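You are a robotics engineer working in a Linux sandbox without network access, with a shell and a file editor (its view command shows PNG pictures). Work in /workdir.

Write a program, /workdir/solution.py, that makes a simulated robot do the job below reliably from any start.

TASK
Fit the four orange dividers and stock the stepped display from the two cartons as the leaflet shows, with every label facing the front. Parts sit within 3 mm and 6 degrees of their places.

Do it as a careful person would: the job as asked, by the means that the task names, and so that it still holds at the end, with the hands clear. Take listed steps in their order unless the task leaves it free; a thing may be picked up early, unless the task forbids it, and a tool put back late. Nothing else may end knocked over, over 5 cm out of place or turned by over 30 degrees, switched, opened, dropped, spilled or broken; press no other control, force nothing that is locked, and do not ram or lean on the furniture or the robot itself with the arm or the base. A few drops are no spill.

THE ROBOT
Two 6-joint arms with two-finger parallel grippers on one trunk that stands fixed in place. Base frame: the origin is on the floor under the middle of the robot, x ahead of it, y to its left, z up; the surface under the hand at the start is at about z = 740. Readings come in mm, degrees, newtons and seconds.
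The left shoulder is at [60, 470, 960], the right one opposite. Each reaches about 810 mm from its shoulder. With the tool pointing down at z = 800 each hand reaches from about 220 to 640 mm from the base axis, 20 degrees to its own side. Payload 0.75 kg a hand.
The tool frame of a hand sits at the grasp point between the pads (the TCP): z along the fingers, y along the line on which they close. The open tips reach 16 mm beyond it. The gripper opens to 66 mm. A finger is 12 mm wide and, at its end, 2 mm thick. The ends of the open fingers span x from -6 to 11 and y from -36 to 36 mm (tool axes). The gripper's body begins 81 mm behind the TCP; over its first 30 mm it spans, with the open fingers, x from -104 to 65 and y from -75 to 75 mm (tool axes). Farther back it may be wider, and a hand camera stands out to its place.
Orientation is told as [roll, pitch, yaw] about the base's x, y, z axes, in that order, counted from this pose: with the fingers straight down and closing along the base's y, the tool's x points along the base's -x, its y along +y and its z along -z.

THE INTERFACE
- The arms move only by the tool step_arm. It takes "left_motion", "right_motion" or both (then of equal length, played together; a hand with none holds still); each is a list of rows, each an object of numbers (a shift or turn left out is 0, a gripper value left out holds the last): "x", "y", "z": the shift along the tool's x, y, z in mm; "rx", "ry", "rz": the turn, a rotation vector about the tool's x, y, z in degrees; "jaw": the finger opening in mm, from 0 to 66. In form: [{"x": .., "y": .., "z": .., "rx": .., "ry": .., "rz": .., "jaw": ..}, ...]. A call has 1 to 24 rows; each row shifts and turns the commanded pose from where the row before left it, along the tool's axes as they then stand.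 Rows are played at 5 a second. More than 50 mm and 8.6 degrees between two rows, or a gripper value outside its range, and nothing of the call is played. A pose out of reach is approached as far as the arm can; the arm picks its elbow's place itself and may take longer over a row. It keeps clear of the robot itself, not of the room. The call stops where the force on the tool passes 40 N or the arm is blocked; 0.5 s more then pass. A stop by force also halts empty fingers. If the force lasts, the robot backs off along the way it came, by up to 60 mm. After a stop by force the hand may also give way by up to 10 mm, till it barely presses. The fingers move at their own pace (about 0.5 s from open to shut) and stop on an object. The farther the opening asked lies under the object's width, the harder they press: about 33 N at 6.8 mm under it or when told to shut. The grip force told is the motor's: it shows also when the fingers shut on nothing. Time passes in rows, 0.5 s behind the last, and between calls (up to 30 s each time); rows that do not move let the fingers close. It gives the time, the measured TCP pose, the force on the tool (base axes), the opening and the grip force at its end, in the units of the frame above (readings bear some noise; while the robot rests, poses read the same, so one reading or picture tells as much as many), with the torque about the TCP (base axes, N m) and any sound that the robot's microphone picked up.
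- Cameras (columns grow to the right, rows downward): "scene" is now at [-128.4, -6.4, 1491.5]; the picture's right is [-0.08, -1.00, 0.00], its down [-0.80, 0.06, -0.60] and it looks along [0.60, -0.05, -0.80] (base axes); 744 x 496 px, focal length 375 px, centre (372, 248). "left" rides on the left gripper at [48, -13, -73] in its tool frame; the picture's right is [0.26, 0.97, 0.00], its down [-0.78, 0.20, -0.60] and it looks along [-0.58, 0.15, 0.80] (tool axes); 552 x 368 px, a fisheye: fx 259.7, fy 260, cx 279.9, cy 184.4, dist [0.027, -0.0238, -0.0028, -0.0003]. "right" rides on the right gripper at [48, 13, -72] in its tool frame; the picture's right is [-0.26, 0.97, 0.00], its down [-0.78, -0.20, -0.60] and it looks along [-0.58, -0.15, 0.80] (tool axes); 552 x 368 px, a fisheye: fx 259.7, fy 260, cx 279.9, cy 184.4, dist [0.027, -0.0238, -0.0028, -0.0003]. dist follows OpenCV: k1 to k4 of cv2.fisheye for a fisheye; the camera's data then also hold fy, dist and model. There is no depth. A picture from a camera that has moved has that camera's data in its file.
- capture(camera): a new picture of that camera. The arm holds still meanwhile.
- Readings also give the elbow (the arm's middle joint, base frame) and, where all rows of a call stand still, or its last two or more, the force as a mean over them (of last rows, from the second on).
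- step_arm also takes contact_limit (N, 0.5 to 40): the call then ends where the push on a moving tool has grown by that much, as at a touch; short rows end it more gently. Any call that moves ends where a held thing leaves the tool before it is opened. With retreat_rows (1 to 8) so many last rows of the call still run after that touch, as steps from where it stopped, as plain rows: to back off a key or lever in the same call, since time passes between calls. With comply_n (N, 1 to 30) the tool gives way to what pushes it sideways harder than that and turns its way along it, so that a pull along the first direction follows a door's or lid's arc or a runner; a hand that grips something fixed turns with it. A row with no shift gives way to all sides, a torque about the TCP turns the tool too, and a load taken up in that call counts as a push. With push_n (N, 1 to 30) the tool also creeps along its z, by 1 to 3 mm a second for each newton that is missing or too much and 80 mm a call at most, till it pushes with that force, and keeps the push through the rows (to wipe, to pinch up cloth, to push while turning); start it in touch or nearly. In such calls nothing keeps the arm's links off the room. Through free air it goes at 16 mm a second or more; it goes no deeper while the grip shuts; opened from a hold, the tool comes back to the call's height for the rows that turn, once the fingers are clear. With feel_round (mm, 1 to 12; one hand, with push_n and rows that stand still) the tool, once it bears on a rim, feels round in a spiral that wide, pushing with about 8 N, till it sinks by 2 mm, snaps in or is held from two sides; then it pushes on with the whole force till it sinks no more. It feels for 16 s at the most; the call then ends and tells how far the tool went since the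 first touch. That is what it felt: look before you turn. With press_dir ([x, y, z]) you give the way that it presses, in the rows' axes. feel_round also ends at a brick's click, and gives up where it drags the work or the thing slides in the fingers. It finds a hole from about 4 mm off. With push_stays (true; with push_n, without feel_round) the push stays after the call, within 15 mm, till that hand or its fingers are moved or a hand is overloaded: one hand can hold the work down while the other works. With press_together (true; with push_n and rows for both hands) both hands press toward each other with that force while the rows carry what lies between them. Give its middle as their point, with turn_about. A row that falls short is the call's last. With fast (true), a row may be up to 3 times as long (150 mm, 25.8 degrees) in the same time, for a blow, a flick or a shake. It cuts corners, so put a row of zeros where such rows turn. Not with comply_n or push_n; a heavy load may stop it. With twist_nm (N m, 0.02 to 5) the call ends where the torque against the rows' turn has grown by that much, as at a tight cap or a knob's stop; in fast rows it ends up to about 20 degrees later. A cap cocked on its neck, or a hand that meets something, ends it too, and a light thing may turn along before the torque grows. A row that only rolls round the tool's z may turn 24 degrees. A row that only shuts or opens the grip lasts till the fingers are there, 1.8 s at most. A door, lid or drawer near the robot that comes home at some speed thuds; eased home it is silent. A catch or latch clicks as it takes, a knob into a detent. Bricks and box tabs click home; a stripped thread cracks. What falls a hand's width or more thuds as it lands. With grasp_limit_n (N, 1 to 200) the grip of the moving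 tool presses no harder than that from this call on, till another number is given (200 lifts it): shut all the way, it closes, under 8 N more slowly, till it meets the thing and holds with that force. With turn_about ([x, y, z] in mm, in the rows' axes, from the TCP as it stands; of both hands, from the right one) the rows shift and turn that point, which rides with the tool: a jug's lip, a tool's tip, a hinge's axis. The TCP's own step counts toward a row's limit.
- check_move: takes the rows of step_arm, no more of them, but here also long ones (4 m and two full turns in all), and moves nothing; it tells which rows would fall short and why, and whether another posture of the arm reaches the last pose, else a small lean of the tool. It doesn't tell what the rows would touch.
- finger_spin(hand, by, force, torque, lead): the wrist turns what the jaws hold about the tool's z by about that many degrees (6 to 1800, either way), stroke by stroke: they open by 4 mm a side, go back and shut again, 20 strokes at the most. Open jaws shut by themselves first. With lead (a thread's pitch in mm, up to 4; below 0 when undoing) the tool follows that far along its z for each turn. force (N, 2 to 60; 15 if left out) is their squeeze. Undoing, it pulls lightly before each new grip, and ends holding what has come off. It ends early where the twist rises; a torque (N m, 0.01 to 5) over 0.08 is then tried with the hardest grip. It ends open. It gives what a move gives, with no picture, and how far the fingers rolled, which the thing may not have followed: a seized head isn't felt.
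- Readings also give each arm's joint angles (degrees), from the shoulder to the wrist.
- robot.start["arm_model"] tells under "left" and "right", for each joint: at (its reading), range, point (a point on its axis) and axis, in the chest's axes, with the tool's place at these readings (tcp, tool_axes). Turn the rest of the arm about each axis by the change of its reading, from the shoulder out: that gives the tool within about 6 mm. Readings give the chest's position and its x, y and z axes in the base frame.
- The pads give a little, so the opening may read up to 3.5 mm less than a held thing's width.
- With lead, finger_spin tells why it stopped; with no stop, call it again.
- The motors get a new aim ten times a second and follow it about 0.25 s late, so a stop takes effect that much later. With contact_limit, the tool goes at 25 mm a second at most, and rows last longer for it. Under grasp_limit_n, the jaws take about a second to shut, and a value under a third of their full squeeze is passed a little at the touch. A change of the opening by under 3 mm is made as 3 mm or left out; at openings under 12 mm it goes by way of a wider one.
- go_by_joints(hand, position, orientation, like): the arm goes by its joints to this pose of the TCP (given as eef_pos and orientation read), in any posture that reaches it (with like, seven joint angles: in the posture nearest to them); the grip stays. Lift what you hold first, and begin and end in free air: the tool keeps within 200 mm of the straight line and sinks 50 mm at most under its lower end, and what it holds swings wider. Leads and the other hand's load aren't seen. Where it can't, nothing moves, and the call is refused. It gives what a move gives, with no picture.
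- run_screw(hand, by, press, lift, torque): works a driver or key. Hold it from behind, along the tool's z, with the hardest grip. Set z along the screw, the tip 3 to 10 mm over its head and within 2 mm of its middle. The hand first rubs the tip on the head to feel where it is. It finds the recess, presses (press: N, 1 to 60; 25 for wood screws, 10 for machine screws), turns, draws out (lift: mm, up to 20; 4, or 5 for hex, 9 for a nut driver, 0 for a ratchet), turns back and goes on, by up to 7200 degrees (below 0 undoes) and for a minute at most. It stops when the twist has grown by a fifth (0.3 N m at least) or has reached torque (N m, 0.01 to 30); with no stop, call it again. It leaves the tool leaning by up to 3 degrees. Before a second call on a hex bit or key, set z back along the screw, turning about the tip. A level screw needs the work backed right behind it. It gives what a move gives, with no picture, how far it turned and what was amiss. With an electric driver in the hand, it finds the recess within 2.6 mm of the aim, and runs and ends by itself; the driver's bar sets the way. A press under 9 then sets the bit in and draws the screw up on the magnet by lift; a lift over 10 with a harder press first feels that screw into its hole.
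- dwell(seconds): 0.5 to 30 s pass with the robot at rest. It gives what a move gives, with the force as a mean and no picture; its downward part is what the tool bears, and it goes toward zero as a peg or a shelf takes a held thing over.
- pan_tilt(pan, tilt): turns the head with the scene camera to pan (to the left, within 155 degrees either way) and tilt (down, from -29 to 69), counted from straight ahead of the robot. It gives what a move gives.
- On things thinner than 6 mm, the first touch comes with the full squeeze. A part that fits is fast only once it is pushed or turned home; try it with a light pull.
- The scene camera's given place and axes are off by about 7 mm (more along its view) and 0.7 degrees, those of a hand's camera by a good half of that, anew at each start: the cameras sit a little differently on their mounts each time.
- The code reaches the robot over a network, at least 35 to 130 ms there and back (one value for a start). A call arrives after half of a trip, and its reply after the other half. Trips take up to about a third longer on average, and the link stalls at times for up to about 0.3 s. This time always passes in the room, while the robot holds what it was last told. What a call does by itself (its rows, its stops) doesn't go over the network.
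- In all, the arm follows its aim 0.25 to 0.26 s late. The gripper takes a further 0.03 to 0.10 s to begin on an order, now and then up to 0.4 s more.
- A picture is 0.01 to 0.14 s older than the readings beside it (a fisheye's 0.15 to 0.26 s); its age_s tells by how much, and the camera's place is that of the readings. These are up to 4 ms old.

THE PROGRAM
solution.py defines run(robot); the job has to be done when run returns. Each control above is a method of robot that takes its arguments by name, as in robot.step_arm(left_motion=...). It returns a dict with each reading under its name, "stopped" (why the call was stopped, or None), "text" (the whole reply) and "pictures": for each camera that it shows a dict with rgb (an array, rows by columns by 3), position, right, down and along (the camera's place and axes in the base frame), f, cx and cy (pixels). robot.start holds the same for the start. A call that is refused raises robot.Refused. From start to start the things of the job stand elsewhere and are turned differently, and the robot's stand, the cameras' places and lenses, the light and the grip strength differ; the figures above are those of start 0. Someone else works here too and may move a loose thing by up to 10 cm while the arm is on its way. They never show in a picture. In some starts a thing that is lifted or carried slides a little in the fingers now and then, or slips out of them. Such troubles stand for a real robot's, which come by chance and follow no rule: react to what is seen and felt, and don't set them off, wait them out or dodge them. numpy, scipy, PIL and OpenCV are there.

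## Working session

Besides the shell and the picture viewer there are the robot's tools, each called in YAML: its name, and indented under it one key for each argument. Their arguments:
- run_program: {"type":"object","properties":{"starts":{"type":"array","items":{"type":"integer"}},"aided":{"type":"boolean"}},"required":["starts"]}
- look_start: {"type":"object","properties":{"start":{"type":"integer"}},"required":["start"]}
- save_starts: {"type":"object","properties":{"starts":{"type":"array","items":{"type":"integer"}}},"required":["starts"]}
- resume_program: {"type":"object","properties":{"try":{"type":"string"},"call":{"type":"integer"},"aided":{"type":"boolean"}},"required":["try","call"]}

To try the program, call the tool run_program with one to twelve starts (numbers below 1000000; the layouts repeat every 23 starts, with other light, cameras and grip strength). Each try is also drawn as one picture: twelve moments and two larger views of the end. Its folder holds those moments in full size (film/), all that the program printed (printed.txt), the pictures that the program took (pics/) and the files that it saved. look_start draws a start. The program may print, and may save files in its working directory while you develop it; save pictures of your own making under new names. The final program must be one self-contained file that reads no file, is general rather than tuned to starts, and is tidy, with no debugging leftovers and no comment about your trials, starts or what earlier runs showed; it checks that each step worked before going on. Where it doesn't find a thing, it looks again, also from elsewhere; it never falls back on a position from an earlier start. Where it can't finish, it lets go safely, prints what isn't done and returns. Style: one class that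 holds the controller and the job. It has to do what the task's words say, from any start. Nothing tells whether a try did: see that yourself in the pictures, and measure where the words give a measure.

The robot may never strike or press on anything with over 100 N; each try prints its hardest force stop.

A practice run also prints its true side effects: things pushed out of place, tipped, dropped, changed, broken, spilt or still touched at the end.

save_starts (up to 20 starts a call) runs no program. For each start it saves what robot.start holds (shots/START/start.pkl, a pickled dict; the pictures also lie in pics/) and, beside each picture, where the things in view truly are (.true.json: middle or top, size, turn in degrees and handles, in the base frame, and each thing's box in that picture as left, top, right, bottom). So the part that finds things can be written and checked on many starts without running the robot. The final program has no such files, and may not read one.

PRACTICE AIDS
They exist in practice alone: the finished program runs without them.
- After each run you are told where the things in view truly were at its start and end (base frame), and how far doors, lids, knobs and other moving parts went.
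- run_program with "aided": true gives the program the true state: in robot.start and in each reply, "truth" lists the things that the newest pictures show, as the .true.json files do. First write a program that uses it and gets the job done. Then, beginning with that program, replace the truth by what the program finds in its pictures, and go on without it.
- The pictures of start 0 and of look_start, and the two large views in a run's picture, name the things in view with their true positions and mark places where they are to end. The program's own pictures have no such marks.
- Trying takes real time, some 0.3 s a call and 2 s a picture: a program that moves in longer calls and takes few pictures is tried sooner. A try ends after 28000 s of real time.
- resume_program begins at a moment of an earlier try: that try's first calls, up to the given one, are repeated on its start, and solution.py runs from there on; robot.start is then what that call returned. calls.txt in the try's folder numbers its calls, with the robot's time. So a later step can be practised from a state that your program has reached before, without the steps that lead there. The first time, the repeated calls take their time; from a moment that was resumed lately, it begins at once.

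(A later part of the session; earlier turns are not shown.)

```bash
cd /workdir; ls -la w; wc -l w/p*.py; cat w/mk.sh
```

```text
total 99328
drwxr-xr-x 2 agent agent     4096 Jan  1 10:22 .
drwxr-xr-x 8 agent agent     4096 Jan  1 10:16 ..
-rw-r--r-- 1 agent agent  2625719 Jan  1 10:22 a.png
-rw-r--r-- 1 agent agent  2710911 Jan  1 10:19 b.png
-rw-r--r-- 1 agent agent 81413238 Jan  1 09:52 ba2.pkl
-rw-r--r-- 1 agent agent     2506 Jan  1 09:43 base.py
-rw-r--r-- 1 agent agent    55946 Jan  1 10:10 cal.pkl
-rw-r--r-- 1 agent agent     7595 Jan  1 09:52 dba.py
-rw-r--r-- 1 agent agent      645 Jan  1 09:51 dba2.py
-rw-r--r-- 1 agent agent      946 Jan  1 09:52 dba3.py
-rw-r--r-- 1 agent agent     3393 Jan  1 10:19 dev.py
-rw-r--r-- 1 agent agent     3404 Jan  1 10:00 disp3.py
-rw-r--r-- 1 agent agent      924 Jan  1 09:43 e1.py
-rw-r--r-- 1 agent agent     2272 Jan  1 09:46 e2.py
-rw-r--r-- 1 agent agent     1826 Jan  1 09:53 e3.py
-rw-r--r-- 1 agent agent     2008 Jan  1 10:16 e4.py
-rw-r--r-- 1 agent agent     2547 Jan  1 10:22 e5.py
-rw-r--r-- 1 agent agent      511 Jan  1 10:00 fing.pkl
-rw-r--r-- 1 agent agent     1610 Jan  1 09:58 fing.py
-rw-r--r-- 1 agent agent     3112 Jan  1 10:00 fing2.py
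-rw-r--r-- 1 agent agent     2193 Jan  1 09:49 geo.py
-rw-r--r-- 1 agent agent     1605 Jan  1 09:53 kin.py
-rw-r--r-- 1 agent agent  1794141 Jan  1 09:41 l1.png
-rw-r--r-- 1 agent agent     7574 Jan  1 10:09 lay.pkl
-rw-r--r-- 1 agent agent     1455 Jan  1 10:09 lay.py
-rw-r--r-- 1 agent agent      278 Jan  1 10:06 leaf.py
-rw-r--r-- 1 agent agent     3534 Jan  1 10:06 leaf2.py
-rw-r--r-- 1 agent agent   684570 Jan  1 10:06 lv096.png
-rw-r--r-- 1 agent agent   685400 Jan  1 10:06 lv101.png
-rw-r--r-- 1 agent agent   709195 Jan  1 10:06 lv105.png
-rw-r--r-- 1 agent agent  2195350 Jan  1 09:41 m0.png
-rw-r--r-- 1 agent agent  1852922 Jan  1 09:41 m12.png
-rw-r--r-- 1 agent agent  2057033 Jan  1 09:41 m16.png
-rw-r--r-- 1 agent agent  2139634 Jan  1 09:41 m4.png
-rw-r--r-- 1 agent agent  1974019 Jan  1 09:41 m8.png
-rw-r--r-- 1 agent agent   203264 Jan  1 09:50 mask_left.npy
-rw-r--r-- 1 agent agent   203264 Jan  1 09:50 mask_right.npy
-rwxr-xr-x 1 agent agent      169 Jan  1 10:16 mk.sh
-rw-r--r-- 1 agent agent      733 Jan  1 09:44 mo.py
-rw-r--r-- 1 agent agent      373 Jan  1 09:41 mont.py
-rw-r--r-- 1 agent agent   177778 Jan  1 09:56 p.png
-rw-r--r-- 1 agent agent     6475 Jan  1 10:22 p1_geom.py
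-rw-r--r-- 1 agent agent     3573 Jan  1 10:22 p2_models.py
-rw-r--r-- 1 agent agent     5366 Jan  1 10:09 p3_see.py
-rw-r--r-- 1 agent agent     4066 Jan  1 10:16 p4_fit.py
-rw-r--r-- 1 agent agent     4723 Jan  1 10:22 p5_arm.py
-rw-r--r-- 1 agent agent    13737 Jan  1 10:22 p7_robot.py
-rw-r--r-- 1 agent agent      929 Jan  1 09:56 plot.py
-rw-r--r-- 1 agent agent     4414 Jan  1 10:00 poses005.pkl
-rw-r--r-- 1 agent agent     1156 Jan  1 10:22 rec.py
-rw-r--r-- 1 agent agent      712 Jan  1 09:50 sfm.py
-rw-r--r-- 1 agent agent      700 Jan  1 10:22 t.py
-rw-r--r-- 1 agent agent      831 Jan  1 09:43 tr.py
-rw-r--r-- 1 agent agent      633 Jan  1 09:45 zoom.py
  159 w/p1_geom.py
   65 w/p2_models.py
  106 w/p3_see.py
   80 w/p4_fit.py
  104 w/p5_arm.py
  247 w/p7_robot.py
   13 w/plot.py
  774 total
#!/bin/bash
# usage: mk.sh tail.py  -> ../solution.py
cd /workdir/w; cat p[1-8]_*.py "$@" > ../solution.py; python3 -m py_compile ../solution.py && wc -l ../solution.py
```

```bash
cd /workdir/w; cat p1_geom.py p2_models.py
```

```text
import base64
from types import SimpleNamespace as Record

import cv2
import numpy as np
from scipy.sparse.csgraph import dijkstra
from scipy.spatial import ConvexHull
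from scipy.spatial.transform import Rotation

# ------------------------------------------------------------------ poses (mm, degrees)

X, Y, Z = np.eye(3)


def pose(place=(0, 0, 0), turn=(0, 0, 0)):
    """4x4 pose from a place and a rotation vector or matrix."""
    turn = np.asarray(turn, float)
    out = np.eye(4)
    out[:3, :3] = turn if turn.ndim == 2 else cv2.Rodrigues(np.radians(turn))[0]
    out[:3, 3] = place
    return out


def inverse(frame):
    return pose(-frame[:3, 3] @ frame[:3, :3], frame[:3, :3].T)


def carry(frame, points):
    return points @ frame[:3, :3].T + frame[:3, 3]


def shifted(frame, shift):
    return pose(frame[:3, 3] + shift, frame[:3, :3])


def nudged(frame, step, pivot=None):
    """The frame shifted by step[:3] and turned by step[3:] about the pivot, in world axes."""
    pivot = frame[:3, 3] if pivot is None else pivot
    return pose(pivot + step[:3], step[3:]) @ shifted(frame, -pivot)


def difference(start, goal):
    """The step for which nudged(start, step) is the goal."""
    turn = Rotation.from_matrix(goal[:3, :3] @ start[:3, :3].T).as_rotvec(degrees=True)
    return np.concatenate([goal[:3, 3] - start[:3, 3], turn])


def between(start, goal, share):
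    return nudged(start, difference(start, goal) * share)


def heading(frame):
    return np.degrees(np.arctan2(frame[1, 0], frame[0, 0]))


def lean(frame):
    return np.degrees(np.arccos(np.clip(frame[2, 2], -1, 1)))


def wrapped(angle, period=360):
    return (angle + period / 2) % period - period / 2


def norm(vectors):
    return np.linalg.norm(vectors, axis=-1)


def unit(vectors):
    return vectors / (norm(vectors)[..., None] + 1e-12)


# ------------------------------------------------------------------ shapes made of convex solids


def block(xs, ys, zs):
    return np.array([(x, y, z) for x in xs for y in ys for z in zs], float)


def ring(angles, deep, wide, squareness=2.0):
    """Points of an oval; angle 0 is its front, on the -x side."""
    c, s = np.cos(np.radians(angles)), np.sin(np.radians(angles))
    radius = (np.abs(c / deep) ** squareness + np.abs(s / wide) ** squareness) ** (-1 / squareness)
    return np.stack([-c * radius, -s * radius], -1)


def drum(*levels):
    """Corners of a round solid; each level is its height and the arguments of ring."""
    angles = np.arange(5, 360, 10)
    return np.vstack([np.c_[ring(angles, *size), np.full(len(angles), z)] for z, *size in levels])


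def shape(parts, spacing=3.0):
    """Face planes and edge samples of convex solids, each given as (corners, colour)."""
    planes, samples = [], []
    for index, (corners, _) in enumerate(parts):
        hull = ConvexHull(corners)
        faces = hull.equations
        planes.append(faces[np.unique(faces.round(3) + 0.0, axis=0, return_index=True)[1]])
        for face, (triangle, neighbours) in enumerate(zip(hull.simplices, hull.neighbors)):
            for opposite, other in enumerate(neighbours):
                a, b = corners[np.delete(triangle, opposite)]
                count = round(norm(b - a) / spacing + 0.3)
                if other > face and count and faces[face, :3] @ faces[other, :3] < 0.9995:
                    rest = np.r_[(b - a) / count, faces[face, :3], faces[other, :3], index]
                    points = a + np.outer((np.arange(count) + 0.5) / count, b - a)
                    samples.append(np.c_[points, np.tile(rest, (count, 1))])
    samples = np.vstack(samples)
    corners = np.vstack([part[0] for part in parts])
    low, high = corners.min(0), corners.max(0)
    return Record(parts=parts, planes=np.vstack(planes).astype(np.float32),
                  firsts=np.cumsum([0] + [len(p) for p in planes[:-1]]),
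                  colours=np.array([part[1] for part in parts], float),
                  edge=samples[:, :3], along=samples[:, 3:6], sides=samples[:, 6:12].reshape(-1, 2, 3),
                  owner=samples[:, 12].astype(int), corners=corners, low=low, high=high,
                  middle=(low + high) / 2, radius=norm(corners - (low + high) / 2).max(), prints=[])


def cast(origin, rays, things):
    """For each ray the distance to the first hit, the thing, its solid and its colour."""
    depth = np.full(len(rays), np.inf)
    which, solid = np.full((2, len(rays)), -1)
    colour = np.tile(WOOD, (len(rays), 1))
    for index, thing in enumerate(things):
        form = thing.shape
        start, ways = carry(inverse(thing.pose), origin), rays @ thing.pose[:3, :3]
        ends = (np.array([form.low, form.high])[:, None] - start) / np.where(ways == 0, 1e-9, ways)
        near = np.flatnonzero(np.maximum(ends.min(0).max(1), 0) < ends.max(0).min(1) + 1)
        if not len(near):
            continue
        slope = ways[near].astype(np.float32) @ form.planes[:, :3].T
        slope[slope == 0] = 1e-9
        reach = -(form.planes @ np.r_[start, 1]).astype(np.float32) / slope
        enter = np.maximum.reduceat(np.where(slope < 0, reach, -np.inf), form.firsts, axis=1)
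        leave = np.minimum.reduceat(np.where(slope > 0, reach, np.inf), form.firsts, axis=1)
        enter[(enter > leave) | (enter <= 0)] = np.inf
        first, distance = enter.argmin(1), enter.min(1)
        closer = distance < depth[near]
        hit = near[closer]
        depth[hit], which[hit], solid[hit] = distance[closer], index, first[closer]
        colour[hit] = form.colours[first[closer]]
    return depth, which, solid, colour


def gaps(points, things, far=40.0):
    """How far each point is from the nearest of the things, up to far; negative inside."""
    gap = np.full(len(points), far)
    low, high = points.min(0) - far, points.max(0) + far
    for thing in things:
        form = thing.shape
        middle = carry(thing.pose, form.middle)
        if norm(middle - np.clip(middle, low, high)) > form.radius:
            continue
        local = (points - thing.pose[:3, 3]) @ thing.pose[:3, :3]
        outside = np.maximum(np.maximum(form.low - local, local - form.high), 0)
        near = np.flatnonzero(np.einsum('nk,nk->n', outside, outside) < far ** 2)
        if len(near):
            height = local[near].astype(np.float32) @ form.planes[:, :3].T + form.planes[:, 3]
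            gap[near] = np.minimum(gap[near], np.maximum.reduceat(height, form.firsts, axis=1).min(1))
    return gap


# ------------------------------------------------------------------ what the things look like

TABLE = 740.0
LENS_RADIUS = 272
WHITE, WOOD, BLACK = (1, 1, 1), (0.75, 0.62, 0.47), (0.17, 0.17, 0.17)
TEAL, YELLOW, SLATE = (0.22, 0.47, 0.52), (0.98, 0.92, 0.5), (0.42, 0.46, 0.5)
ORANGE, CARD = (0.85, 0.3, 0.15), (0.62, 0.46, 0.3)

# Display frame: the middle of its front bottom edge, x into its depth, y to the left.
FRONT, BACK = (49.4, 10.9), (137.8, 44.8)
SLOTS = (32.1, -127.8)


def display_shape():
    inner = (-214.3, 214.3)
    parts = [(block(xs, inner, (0, top)), WHITE) for xs, top in (
        ((0, 10.1), 24.3), ((10.1, 88.6), FRONT[1]), ((88.6, 98.7), 58.0),
        ((98.7, 176.9), BACK[1]), ((176.9, 187.4), 118.3))]
    for ys in ((214.3, 224.9), (-224.9, -214.3)):
        parts += [(block((0, 88.6), ys, (0, 38.9)), WHITE), (block((88.6, 187.4), ys, (0, 72.9)), WHITE)]
    for x, low, high, inset in ((0, 0.1, 24.3, 1.9), (88.6, 45.6, 58.0, 0.9), (176.9, 78.1, 118.3, 0)):
        parts.append((block((x - 0.05, x), inner, (low, high)), TEAL))
        for y in (124.6, -47.4, -172.4) if inset else ():
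            parts.append((block((x - 0.1, x - 0.05), (y - 19.8, y + 19.8), (low + inset, high - inset)), YELLOW))
    for y in SLOTS:
        for (x, floor), top in ((FRONT, 24.0), (BACK, 58.0)):
            parts.append((block((x - 39, x + 39), (y - 6.4, y + 6.4), (floor, top)), SLATE))
            parts.append((block((x - 35.6, x + 35.6), (y - 3.4, y + 3.4), (top, top + 0.03)), BLACK))
    return shape(parts, 4)


def finger_shape(side):
    tip = np.array([(6.1, 0, 17.2), (-3.9, 0, 17.3), (5.6, 2, 18.2), (-6, 2, 17), (13, 7, -35), (16.2, 24.2, -33.6),
                    (-29.4, 7.1, -54), (-30, 26, -53), (1.6, 7.1, -53.2)])
    root = np.array([(x, y, z) for y in (8.1, 26.3) for x, z in (
        (12, -33), (20.6, -39.5), (24.5, -44.5), (25, -49.8), (16, -60), (12.5, -79.4), (-30, -80), (-33.8, -56.6))])
    return shape([(tip * [1, side, 1], BLACK), (root * [1, side, 1], BLACK)], 2)


def rest_shape():
    return shape([(block((-40, 40), (-95, 95), (0, 4)), CARD)]
                 + [(block((-38, 38), (y - 6, y + 6), (4, 24)), CARD) for y in (-75, -25, 25, 75)], 4)


def carton_shape():
    xs, ys = (-135, 135), (-100, 100)
    return shape([(block(xs, ys, (0, 4)), CARD)]
                 + [(block(wall, ys, (0, 35)), CARD) for wall in ((-135, -131), (131, 135))]
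                 + [(block(xs, wall, (0, 35)), CARD) for wall in ((-100, -96), (96, 100))], 5)


DISPLAY, REST, CARTON = display_shape(), rest_shape(), carton_shape()
DIVIDER = shape([(block((-34, 34), (-2, 2), (0, 48)), ORANGE)], 2)
SHELF = shape([(block((245, 420), (-305, 305), (130, 155)), WHITE), (block((270, 420), (-230, 230), (155, 500)), WHITE)], 50)
TALC = shape([(drum((0, 24, 35, 2.6), (125, 24, 35, 2.6), (145, 18, 22, 2.2)), WHITE), (drum((145, 21, 21), (168, 21, 21)), (0.55, 0.7, 0.4))])
CAN = shape([(drum((0, 24.5, 24.5), (128, 24.5, 24.5)), BLACK)])
GEL = shape([(drum((0, 26, 26), (100, 26, 26), (115, 14, 14)), (0.4, 0.7, 0.95)), (drum((115, 14, 14), (137, 14, 14)), WHITE)])
TUB = shape([(drum((0, 27.5, 27.5), (86, 27.5, 27.5)), WHITE)])
GLUE = shape([(drum((0, 16, 21.5), (62, 16, 21.5), (75, 10, 10)), WHITE), (drum((75, 10, 10), (90, 10, 10), (109, 2, 2)), WHITE)])
BOX = shape([(block((-20, 20), (-73, 73), (0, 33.5)), (0.85, 0.92, 0.6))])
FINGERS = {side: finger_shape(side) for side in (1, -1)}
MOUNTS = {'left': pose((48, -13, -71.7), (-31.2, -24.02, 72.44)),
          'right': pose((48, 13, -71.7), (-25.76, -33.46, 100.77))}
```

```bash
cd /workdir/w; cat p3_see.py p4_fit.py
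```

```text
# ------------------------------------------------------------------ pictures


def make_view(picture, frame=None):
    """A picture with its lens and the pose of its camera."""
    if frame is None:
        axes = np.array([picture['right'], picture['down'], picture['along']]).T
        frame = pose(picture['position'], Rotation.from_matrix(axes).as_matrix())
    image = np.asarray(picture['rgb'], np.float32)
    view = Record(image=image, pose=frame, guess=frame, dist=picture.get('dist'), blockers=[],
                  focal=np.array([picture['f'], picture.get('fy', picture['f'])]),
                  centre=np.array([picture['cx'], picture['cy']]), free=np.zeros(image.shape[:2], np.uint8))
    view.free[3:-3, 3:-3] = 1
    if view.dist is not None:
        rows, columns = np.indices(view.free.shape)
        view.free[np.hypot(columns - view.centre[0], rows - view.centre[1]) > LENS_RADIUS] = 0
    return view


def bend(view, angle):
    return 1 + sum(k * angle ** (2 * n + 2) for n, k in enumerate(view.dist))


def project(view, points):
    local = (points - view.pose[:3, 3]) @ view.pose[:3, :3]
    if view.dist is None:
        return local[..., :2] / np.maximum(local[..., 2:], 1) * view.focal + view.centre
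    off = norm(local[..., :2]) + 1e-9
    angle = np.minimum(np.arctan2(off, local[..., 2]), 1.45)
    return local[..., :2] * (angle * bend(view, angle) / off)[..., None] * view.focal + view.centre


def rays_of(view, pixels):
    flat = (pixels - view.centre) / view.focal
    if view.dist is not None:
        angle = off = norm(flat) + 1e-9
        for _ in range(5):
            angle = np.minimum(off / bend(view, angle), 1.45)
        flat = flat * (np.tan(angle) / off)[..., None]
    return unit(np.concatenate([flat, np.ones_like(flat[..., :1])], -1)) @ view.pose[:3, :3].T


def lookup(image, pixels, method=cv2.INTER_LINEAR):
    """The image's values at any array of pixels; zero outside of it."""
    flat = np.asarray(pixels, np.float32).reshape(-1, 2)
    padded = np.resize(flat, (len(flat) // 1024 + 1, 1024, 2))
    values = cv2.remap(image, padded, None, method).reshape(-1, *image.shape[2:])
    return values[:len(flat)].reshape(*pixels.shape[:-1], *image.shape[2:])


def is_free(view, pixels):
    return lookup(view.free, pixels, cv2.INTER_NEAREST) > 0


def pixel_rates(view, points, pivot):
    """How the points' pixels move with each of the six numbers of a nudge: (points, 2, 6)."""
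    base = project(view, points)
    shift = np.stack([project(view, points + 0.05 * axis) - base for axis in (X, Y, Z)], -1) / 0.05
    return np.concatenate([shift, np.radians(np.cross((points - pivot)[:, None], shift))], -1)


def outline(view, thing, others):
    """The samples of the thing's edges that should show as a change of colour."""
    form, eye = thing.shape, view.pose[:3, 3]
    facing = np.einsum('nsk,nk->ns', form.sides, carry(inverse(thing.pose), eye) - form.edge) > 0
    index = np.flatnonzero(facing[:, 0] != facing[:, 1])
    index = index[is_free(view, project(view, carry(thing.pose, form.edge[index])))]
    if not len(index):
        return Record(index=index)

    def moved(by):
        return project(view, carry(thing.pose, form.edge[index] + by))

    pixels = moved(0)
    along = (moved(0.1 * form.along[index]) - pixels) * 10
    normals = unit(along[:, ::-1] * [-1, 1])
    normals *= np.sign(((moved(0.1 * form.sides[index].sum(1)) - pixels) * normals).sum(1))[:, None]
    probes = pixels + np.array([-2, -0.3, 0.3, 2])[:, None, None] * normals
    _, which, solid, colour = cast(eye, rays_of(view, probes.reshape(-1, 2)), [thing] + others)
    which, solid, colour = which.reshape(4, -1), solid.reshape(4, -1), colour.reshape(4, -1, 3)
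    keep = ((which[1] == 0) & (solid[1] == form.owner[index]) & (norm(colour[2] - colour[1]) > 0.15)
            & (norm(colour[0] - colour[1]) < 0.15) & (norm(colour[3] - colour[2]) < 0.15))
    return Record(index=index[keep], normals=normals[keep], inside=colour[1, keep], outside=colour[2, keep],
                  length=np.minimum(norm(along[keep]), 6))


def find_edges(view, pixels, marks, reach):
    """Looks along the marks' normals for their change of colour: offsets in pixels, and which were found."""
    steps = np.arange(-reach - 1.5, reach + 1.6, 0.5)
    sideways = np.array([-1.2, 0, 1.2])[:, None, None, None] * (marks.normals[:, ::-1] * [-1, 1])[:, None]
    probes = pixels[:, None] + steps[:, None] * marks.normals[:, None] + sideways
    profile = lookup(view.image, probes, cv2.INTER_CUBIC).mean(0)
    change = marks.outside - marks.inside
    level = np.einsum('nsc,nc->ns', profile, unit(change))
    slope = level[:, 2:] - level[:, :-2]
    slope, steps = (slope[:, :-2] + 2 * slope[:, 1:-1] + slope[:, 2:]) / 4, steps[2:-2]
    peaks = (slope[:, 1:-1] >= slope[:, :-2]) & (slope[:, 1:-1] >= slope[:, 2:])
    best = (peaks * slope[:, 1:-1] * np.exp(-0.5 * (steps[1:-1] / reach) ** 2)).argmax(1) + 1
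    rows = np.arange(len(best))
    before, peak, after = (slope[rows, best + k] for k in (-1, 0, 1))
    offsets = steps[best] + np.clip(0.25 * (before - after) / (before - 2 * peak + after - 1e-9), -0.5, 0.5)
    light = norm(profile[rows, best + 2]) / norm((marks.outside + marks.inside) / 2)
    strong = peak > np.maximum(2.0, 0.07 * light * norm(change))
    return offsets, peaks[rows, best - 1] & strong




# ------------------------------------------------------------------ fitting poses to pictures


def firmness(*spreads):
    """The information matrix of a nudge whose six numbers have these standard deviations."""
    return np.diag(1 / np.square(spreads))


def edge_evidence(view, thing, marks, reach):
    """Normal equations for a nudge of the thing that brings its edges onto those in the picture."""
    points = carry(thing.pose, thing.shape.edge[marks.index])
    offsets, found = find_edges(view, project(view, points), marks, reach)
    rates = np.einsum('nk,nkj->nj', marks.normals, pixel_rates(view, points, thing.pose[:3, 3]))
    scale = max(0.45, reach / 4)
    agreement = found / (1 + (offsets / scale) ** 2) ** 2
    weights = agreement * marks.length / 25 / scale ** 2
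    return rates.T @ (rates * weights[:, None]), rates.T @ (weights * offsets), agreement @ marks.length, marks.length.sum()


def as_camera_nudge(view, thing):
    """The nudge of the thing that looks the same as a nudge of the camera: 6x6."""
    out = -np.eye(6)
    out[:3, 3:] = np.radians(np.cross(np.eye(3), view.pose[:3, 3] - thing.pose[:3, 3])).T
    return out


def fit(views, shown, loose, scenery, reaches):
    """Moves the cameras and the loose things until the shown things match the pictures.

    Each of them is tied to its .guess by its .firm. The shown things get a .match from 0 to 1.
    """
    movers = views + loose
    size = 6 * len(movers)
    for turn, reach in enumerate(reaches):
        matrix, vector = np.zeros((size, size)), np.zeros(size)
        if turn == 0 or reach != reaches[turn - 1]:
            marks = [[outline(view, thing, [o for o in scenery + view.blockers if o is not thing])
                      for view in views] for thing in shown]
        for thing, thing_marks in zip(shown, marks):
            agreed = total = 0
            for number, (view, view_marks) in enumerate(zip(views, thing_marks)):
                if not len(view_marks.index):
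                    continue
                normal, right, good, length = edge_evidence(view, thing, view_marks, reach)
                agreed, total = agreed + good, total + length
                link = np.zeros((6, size))
                link[:, 6 * number:6 * number + 6] = as_camera_nudge(view, thing)
                for place, mover in enumerate(movers):
                    if mover is thing:
                        link[:, 6 * place:6 * place + 6] = np.eye(6)
                matrix += link.T @ normal @ link
                vector += link.T @ right
            thing.match, thing.seen = agreed / (total + 20), total
        for place, mover in enumerate(movers):
            span = slice(6 * place, 6 * place + 6)
            mover.evidence = matrix[span, span].copy()
            matrix[span, span] += mover.firm
            vector[span] += mover.firm @ difference(mover.pose, mover.guess)
        doubt = np.linalg.inv(matrix)
        for place, mover in enumerate(movers):
            span = slice(6 * place, 6 * place + 6)
            mover.pose, mover.doubt = nudged(mover.pose, doubt[span] @ vector), doubt[span, span]


def likely_displays(view, options):
    """Of many poses of the display, three apart whose teal strips lie best on teal in the picture."""
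    red, green, blue = np.moveaxis(cv2.GaussianBlur(view.image, (0, 0), 0.7) + 6, -1, 0)
    teal = np.clip((np.log(np.minimum(green, 1.1 * blue) / red) - 0.1) / 0.3, 0, 1) * view.free
    teal = cv2.GaussianBlur(teal, (0, 0), 1 if view.dist is None else 3)
    ys = np.r_[np.linspace(-205, 205, 24), -235, -222, 222, 235]
    points = np.array([(x, y, z) for x, z in ((0, 6), (0, 18), (88.6, 52), (176.9, 84), (176.9, 112)) for y in ys])
    pixels = project(view, points @ options[:, :3, :3].transpose(0, 2, 1) + options[:, None, :3, 3])
    scores = lookup(teal, pixels) @ np.where(np.abs(points[:, 1]) < 214, 1, -1)
    chosen = []
    for _ in range(3):
        chosen.append(scores.argmax())
        scores[norm(pixels - pixels[chosen[-1]]).mean(1) < 8] = -np.inf
    return options[chosen]
```

```bash
cd /workdir/w; cat p5_arm.py p7_robot.py
```

```text
# ------------------------------------------------------------------ the arms

SIDES = {'left': 1, 'right': -1}
LINKS = ((0, 0, 0), (0, 0, 0), (60, 0, 300), (0, 0, 200), (0, 0, 100), (0, 0, 70), (0, 0, 129.8))
AXES = np.array([Z, Y, Y, Z, Y, Z, Z])
UPPER_ARM, FOREARM, HAND = np.hypot(60, 300), 300.0, 199.8
CRANK = np.degrees(np.arctan2(60, 300))
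# Weight (N) and its centre for the link behind each joint.
WEIGHTS = np.array([0, 9.8, 7.4, 0, 1.2, 5.9])
CENTRES = np.array([(0, 0, 0, 1), (20, 0, 200, 1), (0, 0, 130, 1), (0, 0, 0, 1), (0, 0, 50, 1), (-15, 0, 30, 1)])


def shoulder(hand):
    return np.array([60.0, 470 * SIDES[hand], 960])


def chain(hand, joints):
    """The frames behind the six joints, and last that of the tool."""
    frames = [pose(shoulder(hand))]
    for link, axis, angle in zip(LINKS, AXES, [*joints, 0]):
        frames.append(frames[-1] @ pose(link, axis * angle))
    return np.array(frames[1:])


def loads(frames):
    """The torque (N m) that the arm's weight puts on each joint."""
    centres = np.einsum('jab,jb->ja', frames[:6, :3], CENTRES)
    levers = (np.triu(WEIGHTS * np.ones((6, 1)))[..., None] * (centres - frames[:6, None, :3, 3])).sum(1)
    axes = np.einsum('jab,jb->ja', frames[:6, :3, :3], AXES[:6])
    return (levers[:, 0] * axes[:, 1] - levers[:, 1] * axes[:, 0]) / 1000


def wrist_of(tool):
    return tool[..., :3, 3] - HAND * tool[..., :3, 2]


def joints_for(hand, tool):
    """Joint angles for one tool pose or many; the arm is straight where it can't reach."""
    x, y, z = np.moveaxis(wrist_of(tool) - shoulder(hand), -1, 0)
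    waist = np.arctan2(y, x)
    elbow = np.arccos(np.clip((x * x + y * y + z * z - UPPER_ARM ** 2 - FOREARM ** 2) / (2 * UPPER_ARM * FOREARM), -1, 1))
    upper = np.arctan2(np.hypot(x, y), z) - np.arctan2(FOREARM * np.sin(elbow), UPPER_ARM + FOREARM * np.cos(elbow))
    out = np.stack([np.cos(waist), np.sin(waist), 0 * waist], -1)
    along = out * np.sin(upper + elbow)[..., None] + Z * np.cos(upper + elbow)[..., None]
    across = np.cross(Z, out)
    m = np.stack([np.cross(across, along), across, along], -2) @ tool[..., :3, :3]
    angles = [waist, upper, elbow, np.arctan2(m[..., 1, 2], m[..., 0, 2]),
              np.arccos(np.clip(m[..., 2, 2], -1, 1)), np.arctan2(m[..., 2, 1], -m[..., 2, 0])]
    return np.degrees(np.stack(angles, -1)) + [0, -CRANK, CRANK, 0, 0, 0]


def tool_pose(place, azimuth, pitch, roll=0.0):
    """Fingers down, leant forward by pitch and sideways by roll, then turned to the azimuth."""
    return pose(place, Z * azimuth) @ pose(turn=X * roll) @ pose(turn=Y * (180 - pitch))


def pulled_in(hand, tool):
    """The tool pose moved level toward the shoulder as far as the arm's reach asks."""
    arm = wrist_of(tool) - shoulder(hand)
    room = np.sqrt(max(590 ** 2 - arm[2] ** 2, 1)) - max(0, -0.2 * arm[2])
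    return shifted(tool, -unit(arm * [1, 1, 0]) * max(0, norm(arm[:2]) - room))


def strain(joints):
    """A cost that grows toward the joints' limits, the straight elbow and the straight wrist."""
    room = np.minimum(joints - [-120, -50, 21, -135, 13, -160], [120, 69.3, 150, 135, 120, 160] - joints)
    return np.where(room.min(-1) > 0, np.exp(-np.abs(room) / [5, 4, 8, 25, 10, 15]).sum(-1), np.inf)


# The joints stick: at rest each lies within a band about its aim, set off and widened by its load.
def sag(torques):
    return np.array([0, -0.8, 1.5, 0, -0.2, 0]) + torques * [0, 0.18, -0.52, 0.6, 1.0, 0]


def drag(torques):
    return np.array([0.13, 0.2, 0.1, 0.25, 0.15, 0.25]) + np.abs(torques) * [0, 0.095, 0.13, 0.3, 0.4, 0]


def skin(xs, ys, zs, spacing=13):
    """Points on the faces of a block."""
    points = block(*(np.linspace(low, high, int((high - low) / spacing) + 2) for low, high in (xs, ys, zs)))
    return points[(np.isin(points[:, 0], xs)) | np.isin(points[:, 1], ys) | np.isin(points[:, 2], zs)]


HAND_SKIN = np.vstack([skin((-104, 65), (-75, 75), (-111, -81)), skin((38, 65), (-26, 26), (-85, -62)),
                       skin((-50, 50), (-40, 40), (-220, -111), 25)])
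ARM_SKIN = skin((-35, 35), (-35, 35), (60, 300), 35)
FINGER_SKIN = FINGERS[1].edge[::3]


def arm_points(frames, jaw):
    finger = FINGER_SKIN + Y * jaw / 2
    return np.vstack([carry(frames[-1], np.vstack([finger, finger * [1, -1, 1], HAND_SKIN])), carry(frames[2], ARM_SKIN)])


def cheapest_way(costs):
    """The nodes from the first to the second along the cheapest edges; None if there is no way."""
    total, before = dijkstra(np.where(np.isfinite(costs), costs, 0), indices=0, return_predecessors=True)
    way = [1]
    while np.isfinite(total[1]) and way[-1]:
        way.append(before[way[-1]])
    return way[::-1] if np.isfinite(total[1]) else None


# ------------------------------------------------------------------ the robot and its job

# What is calibrated: the display's x, y, z and heading, and for each arm its joints' offsets,
# their give under load and the camera's seat on the hand.
OWN = {'left': slice(4, 19), 'right': slice(19, 34)}
ERROR_SPREAD = np.array([15, 15, 2, 1.5] + [1, 1, 1, 2.5, 2.5, 2.5, 0.1, 0.15, 0.4, 3, 3, 3, 0.4, 0.4, 0.4] * 2)
SIGHTING_NOISE = np.diag(np.square([0.25, 0.25, 0.25, 0.06, 0.06, 0.06]))
# Views for the calibration: ahead of and beside the display's origin, height, azimuth inward, pitch.
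CALIBRATION_VIEWS = ((-70, 130, 240, 10, 0), (-30, 40, 165, 0, 0), (20, 170, 180, 50, 0), (0, 0, 150, 40, 25),
                     (-70, 60, 125, -20, 15), (-50, 120, 120, 0, 40), (10, 50, 130, 70, 35), (-40, 20, 115, 0, 55))
OPEN = 66


class Trouble(Exception):
    """A step did not work out."""


class Stocker:
    def __init__(self, robot):
        self.robot = robot
        self.arms = {hand: Record(bias=np.zeros(6), way=np.zeros(6), held=None) for hand in SIDES}
        self.errors, self.sightings = np.zeros(len(ERROR_SPREAD)), []
        self.display = Record(shape=DISPLAY, pose=pose((0, 0, TABLE)))
        self.display_guess = self.display.pose
        self.things = []
        self.note(robot.start)
        for hand, arm in self.arms.items():
            arm.aim = arm.read
            arm.mount = inverse(arm.read) @ make_view(robot.start['pictures'][hand]).pose

    # -------------------------------------------------------------- where the hands truly are

    def note(self, reply):
        for hand, arm in self.arms.items():
            turn = Rotation.from_euler('xyz', reply[hand + '_orientation'], degrees=True).as_matrix()
            arm.read = pose(reply[hand + '_eef_pos'], turn * [-1, 1, -1])
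            arm.jaw = reply[hand + '_grip_width']

    def slack(self, hand, torques, errors):
        """True joint angles less the read ones."""
        own = errors[OWN[hand]]
        return own[:6] + torques * [0, own[6], own[7], own[8], own[8], 0]

    def tool(self, hand, read=None, errors=None):
        joints = joints_for(hand, self.arms[hand].read if read is None else read)
        torques = loads(chain(hand, joints))
        return chain(hand, joints + self.slack(hand, torques, self.errors if errors is None else errors))[-1]

    def misfit(self, sighting, errors):
        """How far a camera was seen to be from where the calibration puts it."""
        mount = nudged(self.arms[sighting.hand].mount, errors[OWN[sighting.hand]][9:])
        if sighting.read is None:
            return difference(mount, sighting.camera)
        display = nudged(self.display_guess, np.r_[errors[:3], 0, 0, errors[3]])
        return difference(self.tool(sighting.hand, sighting.read, errors) @ mount, display @ sighting.camera)

    def learn(self, hand, read, camera, evidence):
        """Adds a camera pose as seen against the display, or with no reading against the fingers."""
        sighting = Record(hand=hand, read=read, camera=camera,
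                          weight=np.linalg.solve(np.eye(6) + evidence @ SIGHTING_NOISE, evidence))
        self.sightings.append(sighting)
        for each in self.sightings if len(self.sightings) % 8 == 0 else [sighting]:
            now = self.misfit(each, self.errors)
            each.rates = np.zeros((6, len(self.errors)))
            for k in np.r_[:4, OWN[each.hand]]:
                each.rates[:, k] = (now - self.misfit(each, self.errors + 0.01 * np.eye(len(self.errors))[k])) / 0.01
        for _ in range(2):
            matrix, vector = np.diag(1 / ERROR_SPREAD ** 2), -self.errors / ERROR_SPREAD ** 2
            for each in self.sightings:
                off = self.misfit(each, self.errors)
                trust = 1 / (1 + off @ each.weight @ off / 30) if hasattr(each, 'settled') else 1
                matrix += trust * each.rates.T @ each.weight @ each.rates
                vector += trust * each.rates.T @ each.weight @ off
            self.errors = self.errors + np.linalg.solve(matrix, vector)
            sighting.settled = True
        self.display.pose = nudged(self.display_guess, np.r_[self.errors[:3], 0, 0, self.errors[3]])

    # -------------------------------------------------------------- pictures

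    def fingers(self, hand, tool):
        return [Record(shape=form, pose=tool @ pose(Y * side * self.arms[hand].jaw / 2)) for side, form in FINGERS.items()]

    def snap(self, hand):
        """A picture by the hand's camera, posed by the calibration."""
        view, arm = make_view(self.robot.capture(camera=hand)['pictures'][hand]), self.arms[hand]
        view.hand, view.read = hand, view.pose @ inverse(arm.mount)
        view.tool = self.tool(hand, view.read)
        view.pose = view.guess = view.tool @ nudged(arm.mount, self.errors[OWN[hand]][9:])
        view.firm = firmness(0.5, 0.5, 0.5, 0.12, 0.12, 0.12)
        view.blockers = self.fingers(hand, view.tool)
        return view

    def sight_fingers(self, hand, reaches):
        view = self.snap(hand)
        view.pose = view.guess = inverse(view.tool) @ view.pose
        view.firm, view.blockers = firmness(3, 3, 3, 0.4, 0.4, 0.4), []
        fingers = self.fingers(hand, np.eye(4))
        fit([view], fingers, [], fingers, reaches)
        if min(finger.match for finger in fingers) > 0.3:
            self.learn(hand, None, view.pose, view.evidence / 2)
        return fingers

    def sight_display(self, hand):
        view = self.snap(hand)
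        scenery, outcomes = [self.display] + self.things, []
        known = sum(s.hand == hand and s.read is not None for s in self.sightings)
        starts = [view.pose]
        if known < 3:
            eye, span = view.pose[:3, 3], np.linspace(-1, 1, 15) * (3 if known else 7)
            options = np.array([nudged(self.display.pose, np.r_[0, 0, 0, a, b, c], eye)
                                for a in span for b in span for c in span[::2]])
            starts += [self.display.pose @ inverse(option) @ view.pose for option in likely_displays(view, options)]
        for view.guess in starts:
            view.pose, view.firm = view.guess, firmness(8, 8, 8, 2, 2, 2)
            fit([view], [self.display], [], scenery, (9, 9, 6, 6, 3, 3, 2, 2))
            outcomes.append((self.display.match, view.pose, view.evidence))
        match, camera, evidence = max(outcomes, key=lambda outcome: outcome[0])
        if match > 0.45:
            self.learn(hand, view.read, inverse(self.display.pose) @ camera, evidence)
        return match

    # -------------------------------------------------------------- moving

    def send(self, hand, aims, jaw=None, rest=0, **options):
        """Plays poses as the motors count them, then rests for some rows."""
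        arm, rows = self.arms[hand], []
        for aim in aims:
            step = difference(arm.aim, aim)
            count = int(max(norm(step[:3]) / 49, norm(step[3:]) / 8.4)) + 1
            for _ in range(count):
                local = step.reshape(2, 3) @ arm.aim[:3, :3] / count
                rows.append(dict(zip(('x', 'y', 'z', 'rx', 'ry', 'rz'), local.ravel().tolist())))
                arm.aim = nudged(arm.aim, step / count)
        rows += [{'x': 0.0} for _ in range(rest if rows or rest else 1)]
        if jaw is not None:
            rows[0]['jaw'] = float(np.clip(jaw, 0, OPEN))
        for first in range(0, len(rows), 24):
            reply = self.robot.step_arm(**{hand + '_motion': rows[first:first + 24]}, **options)
            self.note(reply)
            if reply['stopped'] or 'out of reach' in reply['text']:
                arm.aim = arm.read
                print(reply['text'][:400])  # DEV
                raise Trouble(f"the {hand} arm stopped: {reply['stopped'] or 'out of reach'}")

    def follow(self, hand, path, jaw=None, rest=2):
        """Takes the arm through true joint angles, leading each joint by what holds it back."""
        arm, aims, before = self.arms[hand], [], self.joints(hand)
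        for joints in path:
            torques = loads(chain(hand, joints))
            arm.way = np.clip(arm.way + (joints - before) / 0.25, -1, 1)
            lead = drag(torques) * arm.way - sag(torques) - self.slack(hand, torques, self.errors) + arm.bias
            aims.append(chain(hand, joints + lead)[-1])
            before = joints
        self.send(hand, aims, jaw, rest)

    def joints(self, hand):
        return joints_for(hand, self.tool(hand))

    def obstacles(self, *but):
        shelf = Record(shape=SHELF, pose=self.display.pose)
        return [shelf, self.display] + [thing for thing in self.things if not any(thing is other for other in but)]

    def clearance(self, hand, joints, jaw, obstacles, load=None):
        """The least gap between the room and the arm with what it carries (points in the tool's frame)."""
        frames = chain(hand, joints)
        points = arm_points(frames, jaw)
        if load is not None:
            points = np.vstack([points, carry(frames[-1], load)])
        return min(gaps(points, obstacles).min(), points[:, 2].min() - self.display.pose[2, 3])

    def swing(self, hand, start, goal, jaw, obstacles, load):
        """Joint angles from start to goal in steps that are the shorter the closer things are, and the risk."""
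        shift = norm(chain(hand, goal)[-1][:3, 3] - chain(hand, start)[-1][:3, 3])
        length = max(shift, 4 * np.abs(goal - start).max(), 8 * np.abs(goal - start)[:2].max(), 1)
        path, share, risk = [], 0, 0
        while share < 1:
            gap = self.clearance(hand, start + share * (goal - start), jaw, obstacles, load)
            stride = min(np.clip(0.8 * gap, 7, 32), 12 + share * length, 5 + 0.5 * (1 - share) * length)
            risk += stride * (40 * np.exp(-gap / 6) if gap > 1 or not path else 1000)
            share = min(1, share + stride / length)
            path.append(start + share * (goal - start))
        return path, length + risk

    def travel(self, hand, goal, jaw=None, rest=2):
        """Takes the tool, and what it holds, to a pose by the clearest way."""
        arm, here = self.arms[hand], self.tool(hand)
        obstacles = self.obstacles(arm.held)
        load = None if arm.held is None else carry(arm.held.in_hand, arm.held.shape.edge[::4])
        width = arm.jaw if jaw is None else max(jaw, arm.jaw)
        nodes = [here, goal] + [pulled_in(hand, shifted(end, Z * rise - X * back)) for end in (here, goal)
                                for rise in (0, 45, 95, 150, 230) for back in (0, 90) if rise or back]
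        joints = joints_for(hand, np.array(nodes))
        costs = 60 + norm(np.array(nodes)[:, None, :3, 3] - np.array(nodes)[:, :3, 3])
        costs[:, ~np.isfinite(strain(joints))] = np.inf
        paths = {}
        while (way := cheapest_way(costs)) and (fresh := [edge for edge in zip(way, way[1:]) if edge not in paths]):
            for a, b in fresh:
                paths[a, b], cost = self.swing(hand, joints[a], joints[b], width, obstacles, load)
                costs[a, b] = 60 + cost
        if not way or costs[way[:-1], way[1:]].sum() > 8000:
            raise Trouble(f'the {hand} hand has no clear way')
        print('   travel', hand, way, len(paths), costs[way[:-1], way[1:]].round())  # DEV
        for edge in zip(way, way[1:]):
            self.follow(hand, paths[edge], jaw, rest if edge[1] == 1 else 0)
        arm.bias += 0.4 * (joints[1] - self.joints(hand)) * (np.abs(joints[1] - joints[way[-2]]) > 1.5)

    def park(self, hand):
        spot = tool_pose((320, 590 * SIDES[hand], 1050), 0, 0)
        if norm(difference(self.tool(hand), spot)[:3]) > 40:
            self.travel(hand, spot, rest=0)

    # -------------------------------------------------------------- getting to know the place

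    def find_display(self):
        self.robot.pan_tilt(pan=0, tilt=44)
        view = make_view(self.robot.capture(camera='scene')['pictures']['scene'])
        options = np.array([pose((x, y, TABLE), Z * turn) for x in range(420, 660, 3)
                            for y in range(-200, 201, 6) for turn in (-6, -3, 0, 3, 6)])
        outcomes = []
        for option in likely_displays(view, options):
            view.pose, view.firm = view.guess, firmness(5, 5, 5, 0.4, 0.4, 0.4)
            display = Record(shape=DISPLAY, pose=option, guess=option, firm=firmness(30, 30, 0.01, 0.01, 0.01, 4))
            fit([view], [display], [display], [display], (5, 5, 3, 3, 2, 2))
            outcomes.append(display)
        best = max(outcomes, key=lambda outcome: outcome.match)
        if best.match < 0.35:
            raise Trouble('the display is not in sight')
        self.display.pose = self.display_guess = best.pose
        return best.match

    def calibrate(self, hand):
        side = SIDES[hand]
        self.travel(hand, tool_pose((340, 200 * side, 1020), -20 * side, -10))
        for jaw, reaches in ((OPEN, (24, 24, 16, 16, 10, 10, 6, 6, 3, 3)), (40, (10, 10, 6, 6, 3, 3)), (14, (6, 6, 3, 3))):
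            self.send(hand, [], jaw, rest=2)
            f = self.sight_fingers(hand, reaches)
            print(hand, 'fingers', [round(x.match, 2) for x in f], self.errors[OWN[hand]][9:])  # DEV
        for ahead, beside, height, azimuth, pitch in CALIBRATION_VIEWS:
            spot = self.display.pose @ tool_pose((ahead, beside * side, height), -azimuth * side, pitch)
            self.travel(hand, pulled_in(hand, spot), jaw=OPEN, rest=3)
            before = self.errors.copy()  # DEV
            m = self.sight_display(hand)
            print(hand, 'display', round(m, 2), self.misfit(self.sightings[-1], before), self.errors[:4])  # DEV
        print(self.errors[OWN[hand]])  # DEV
        self.park(hand)
```

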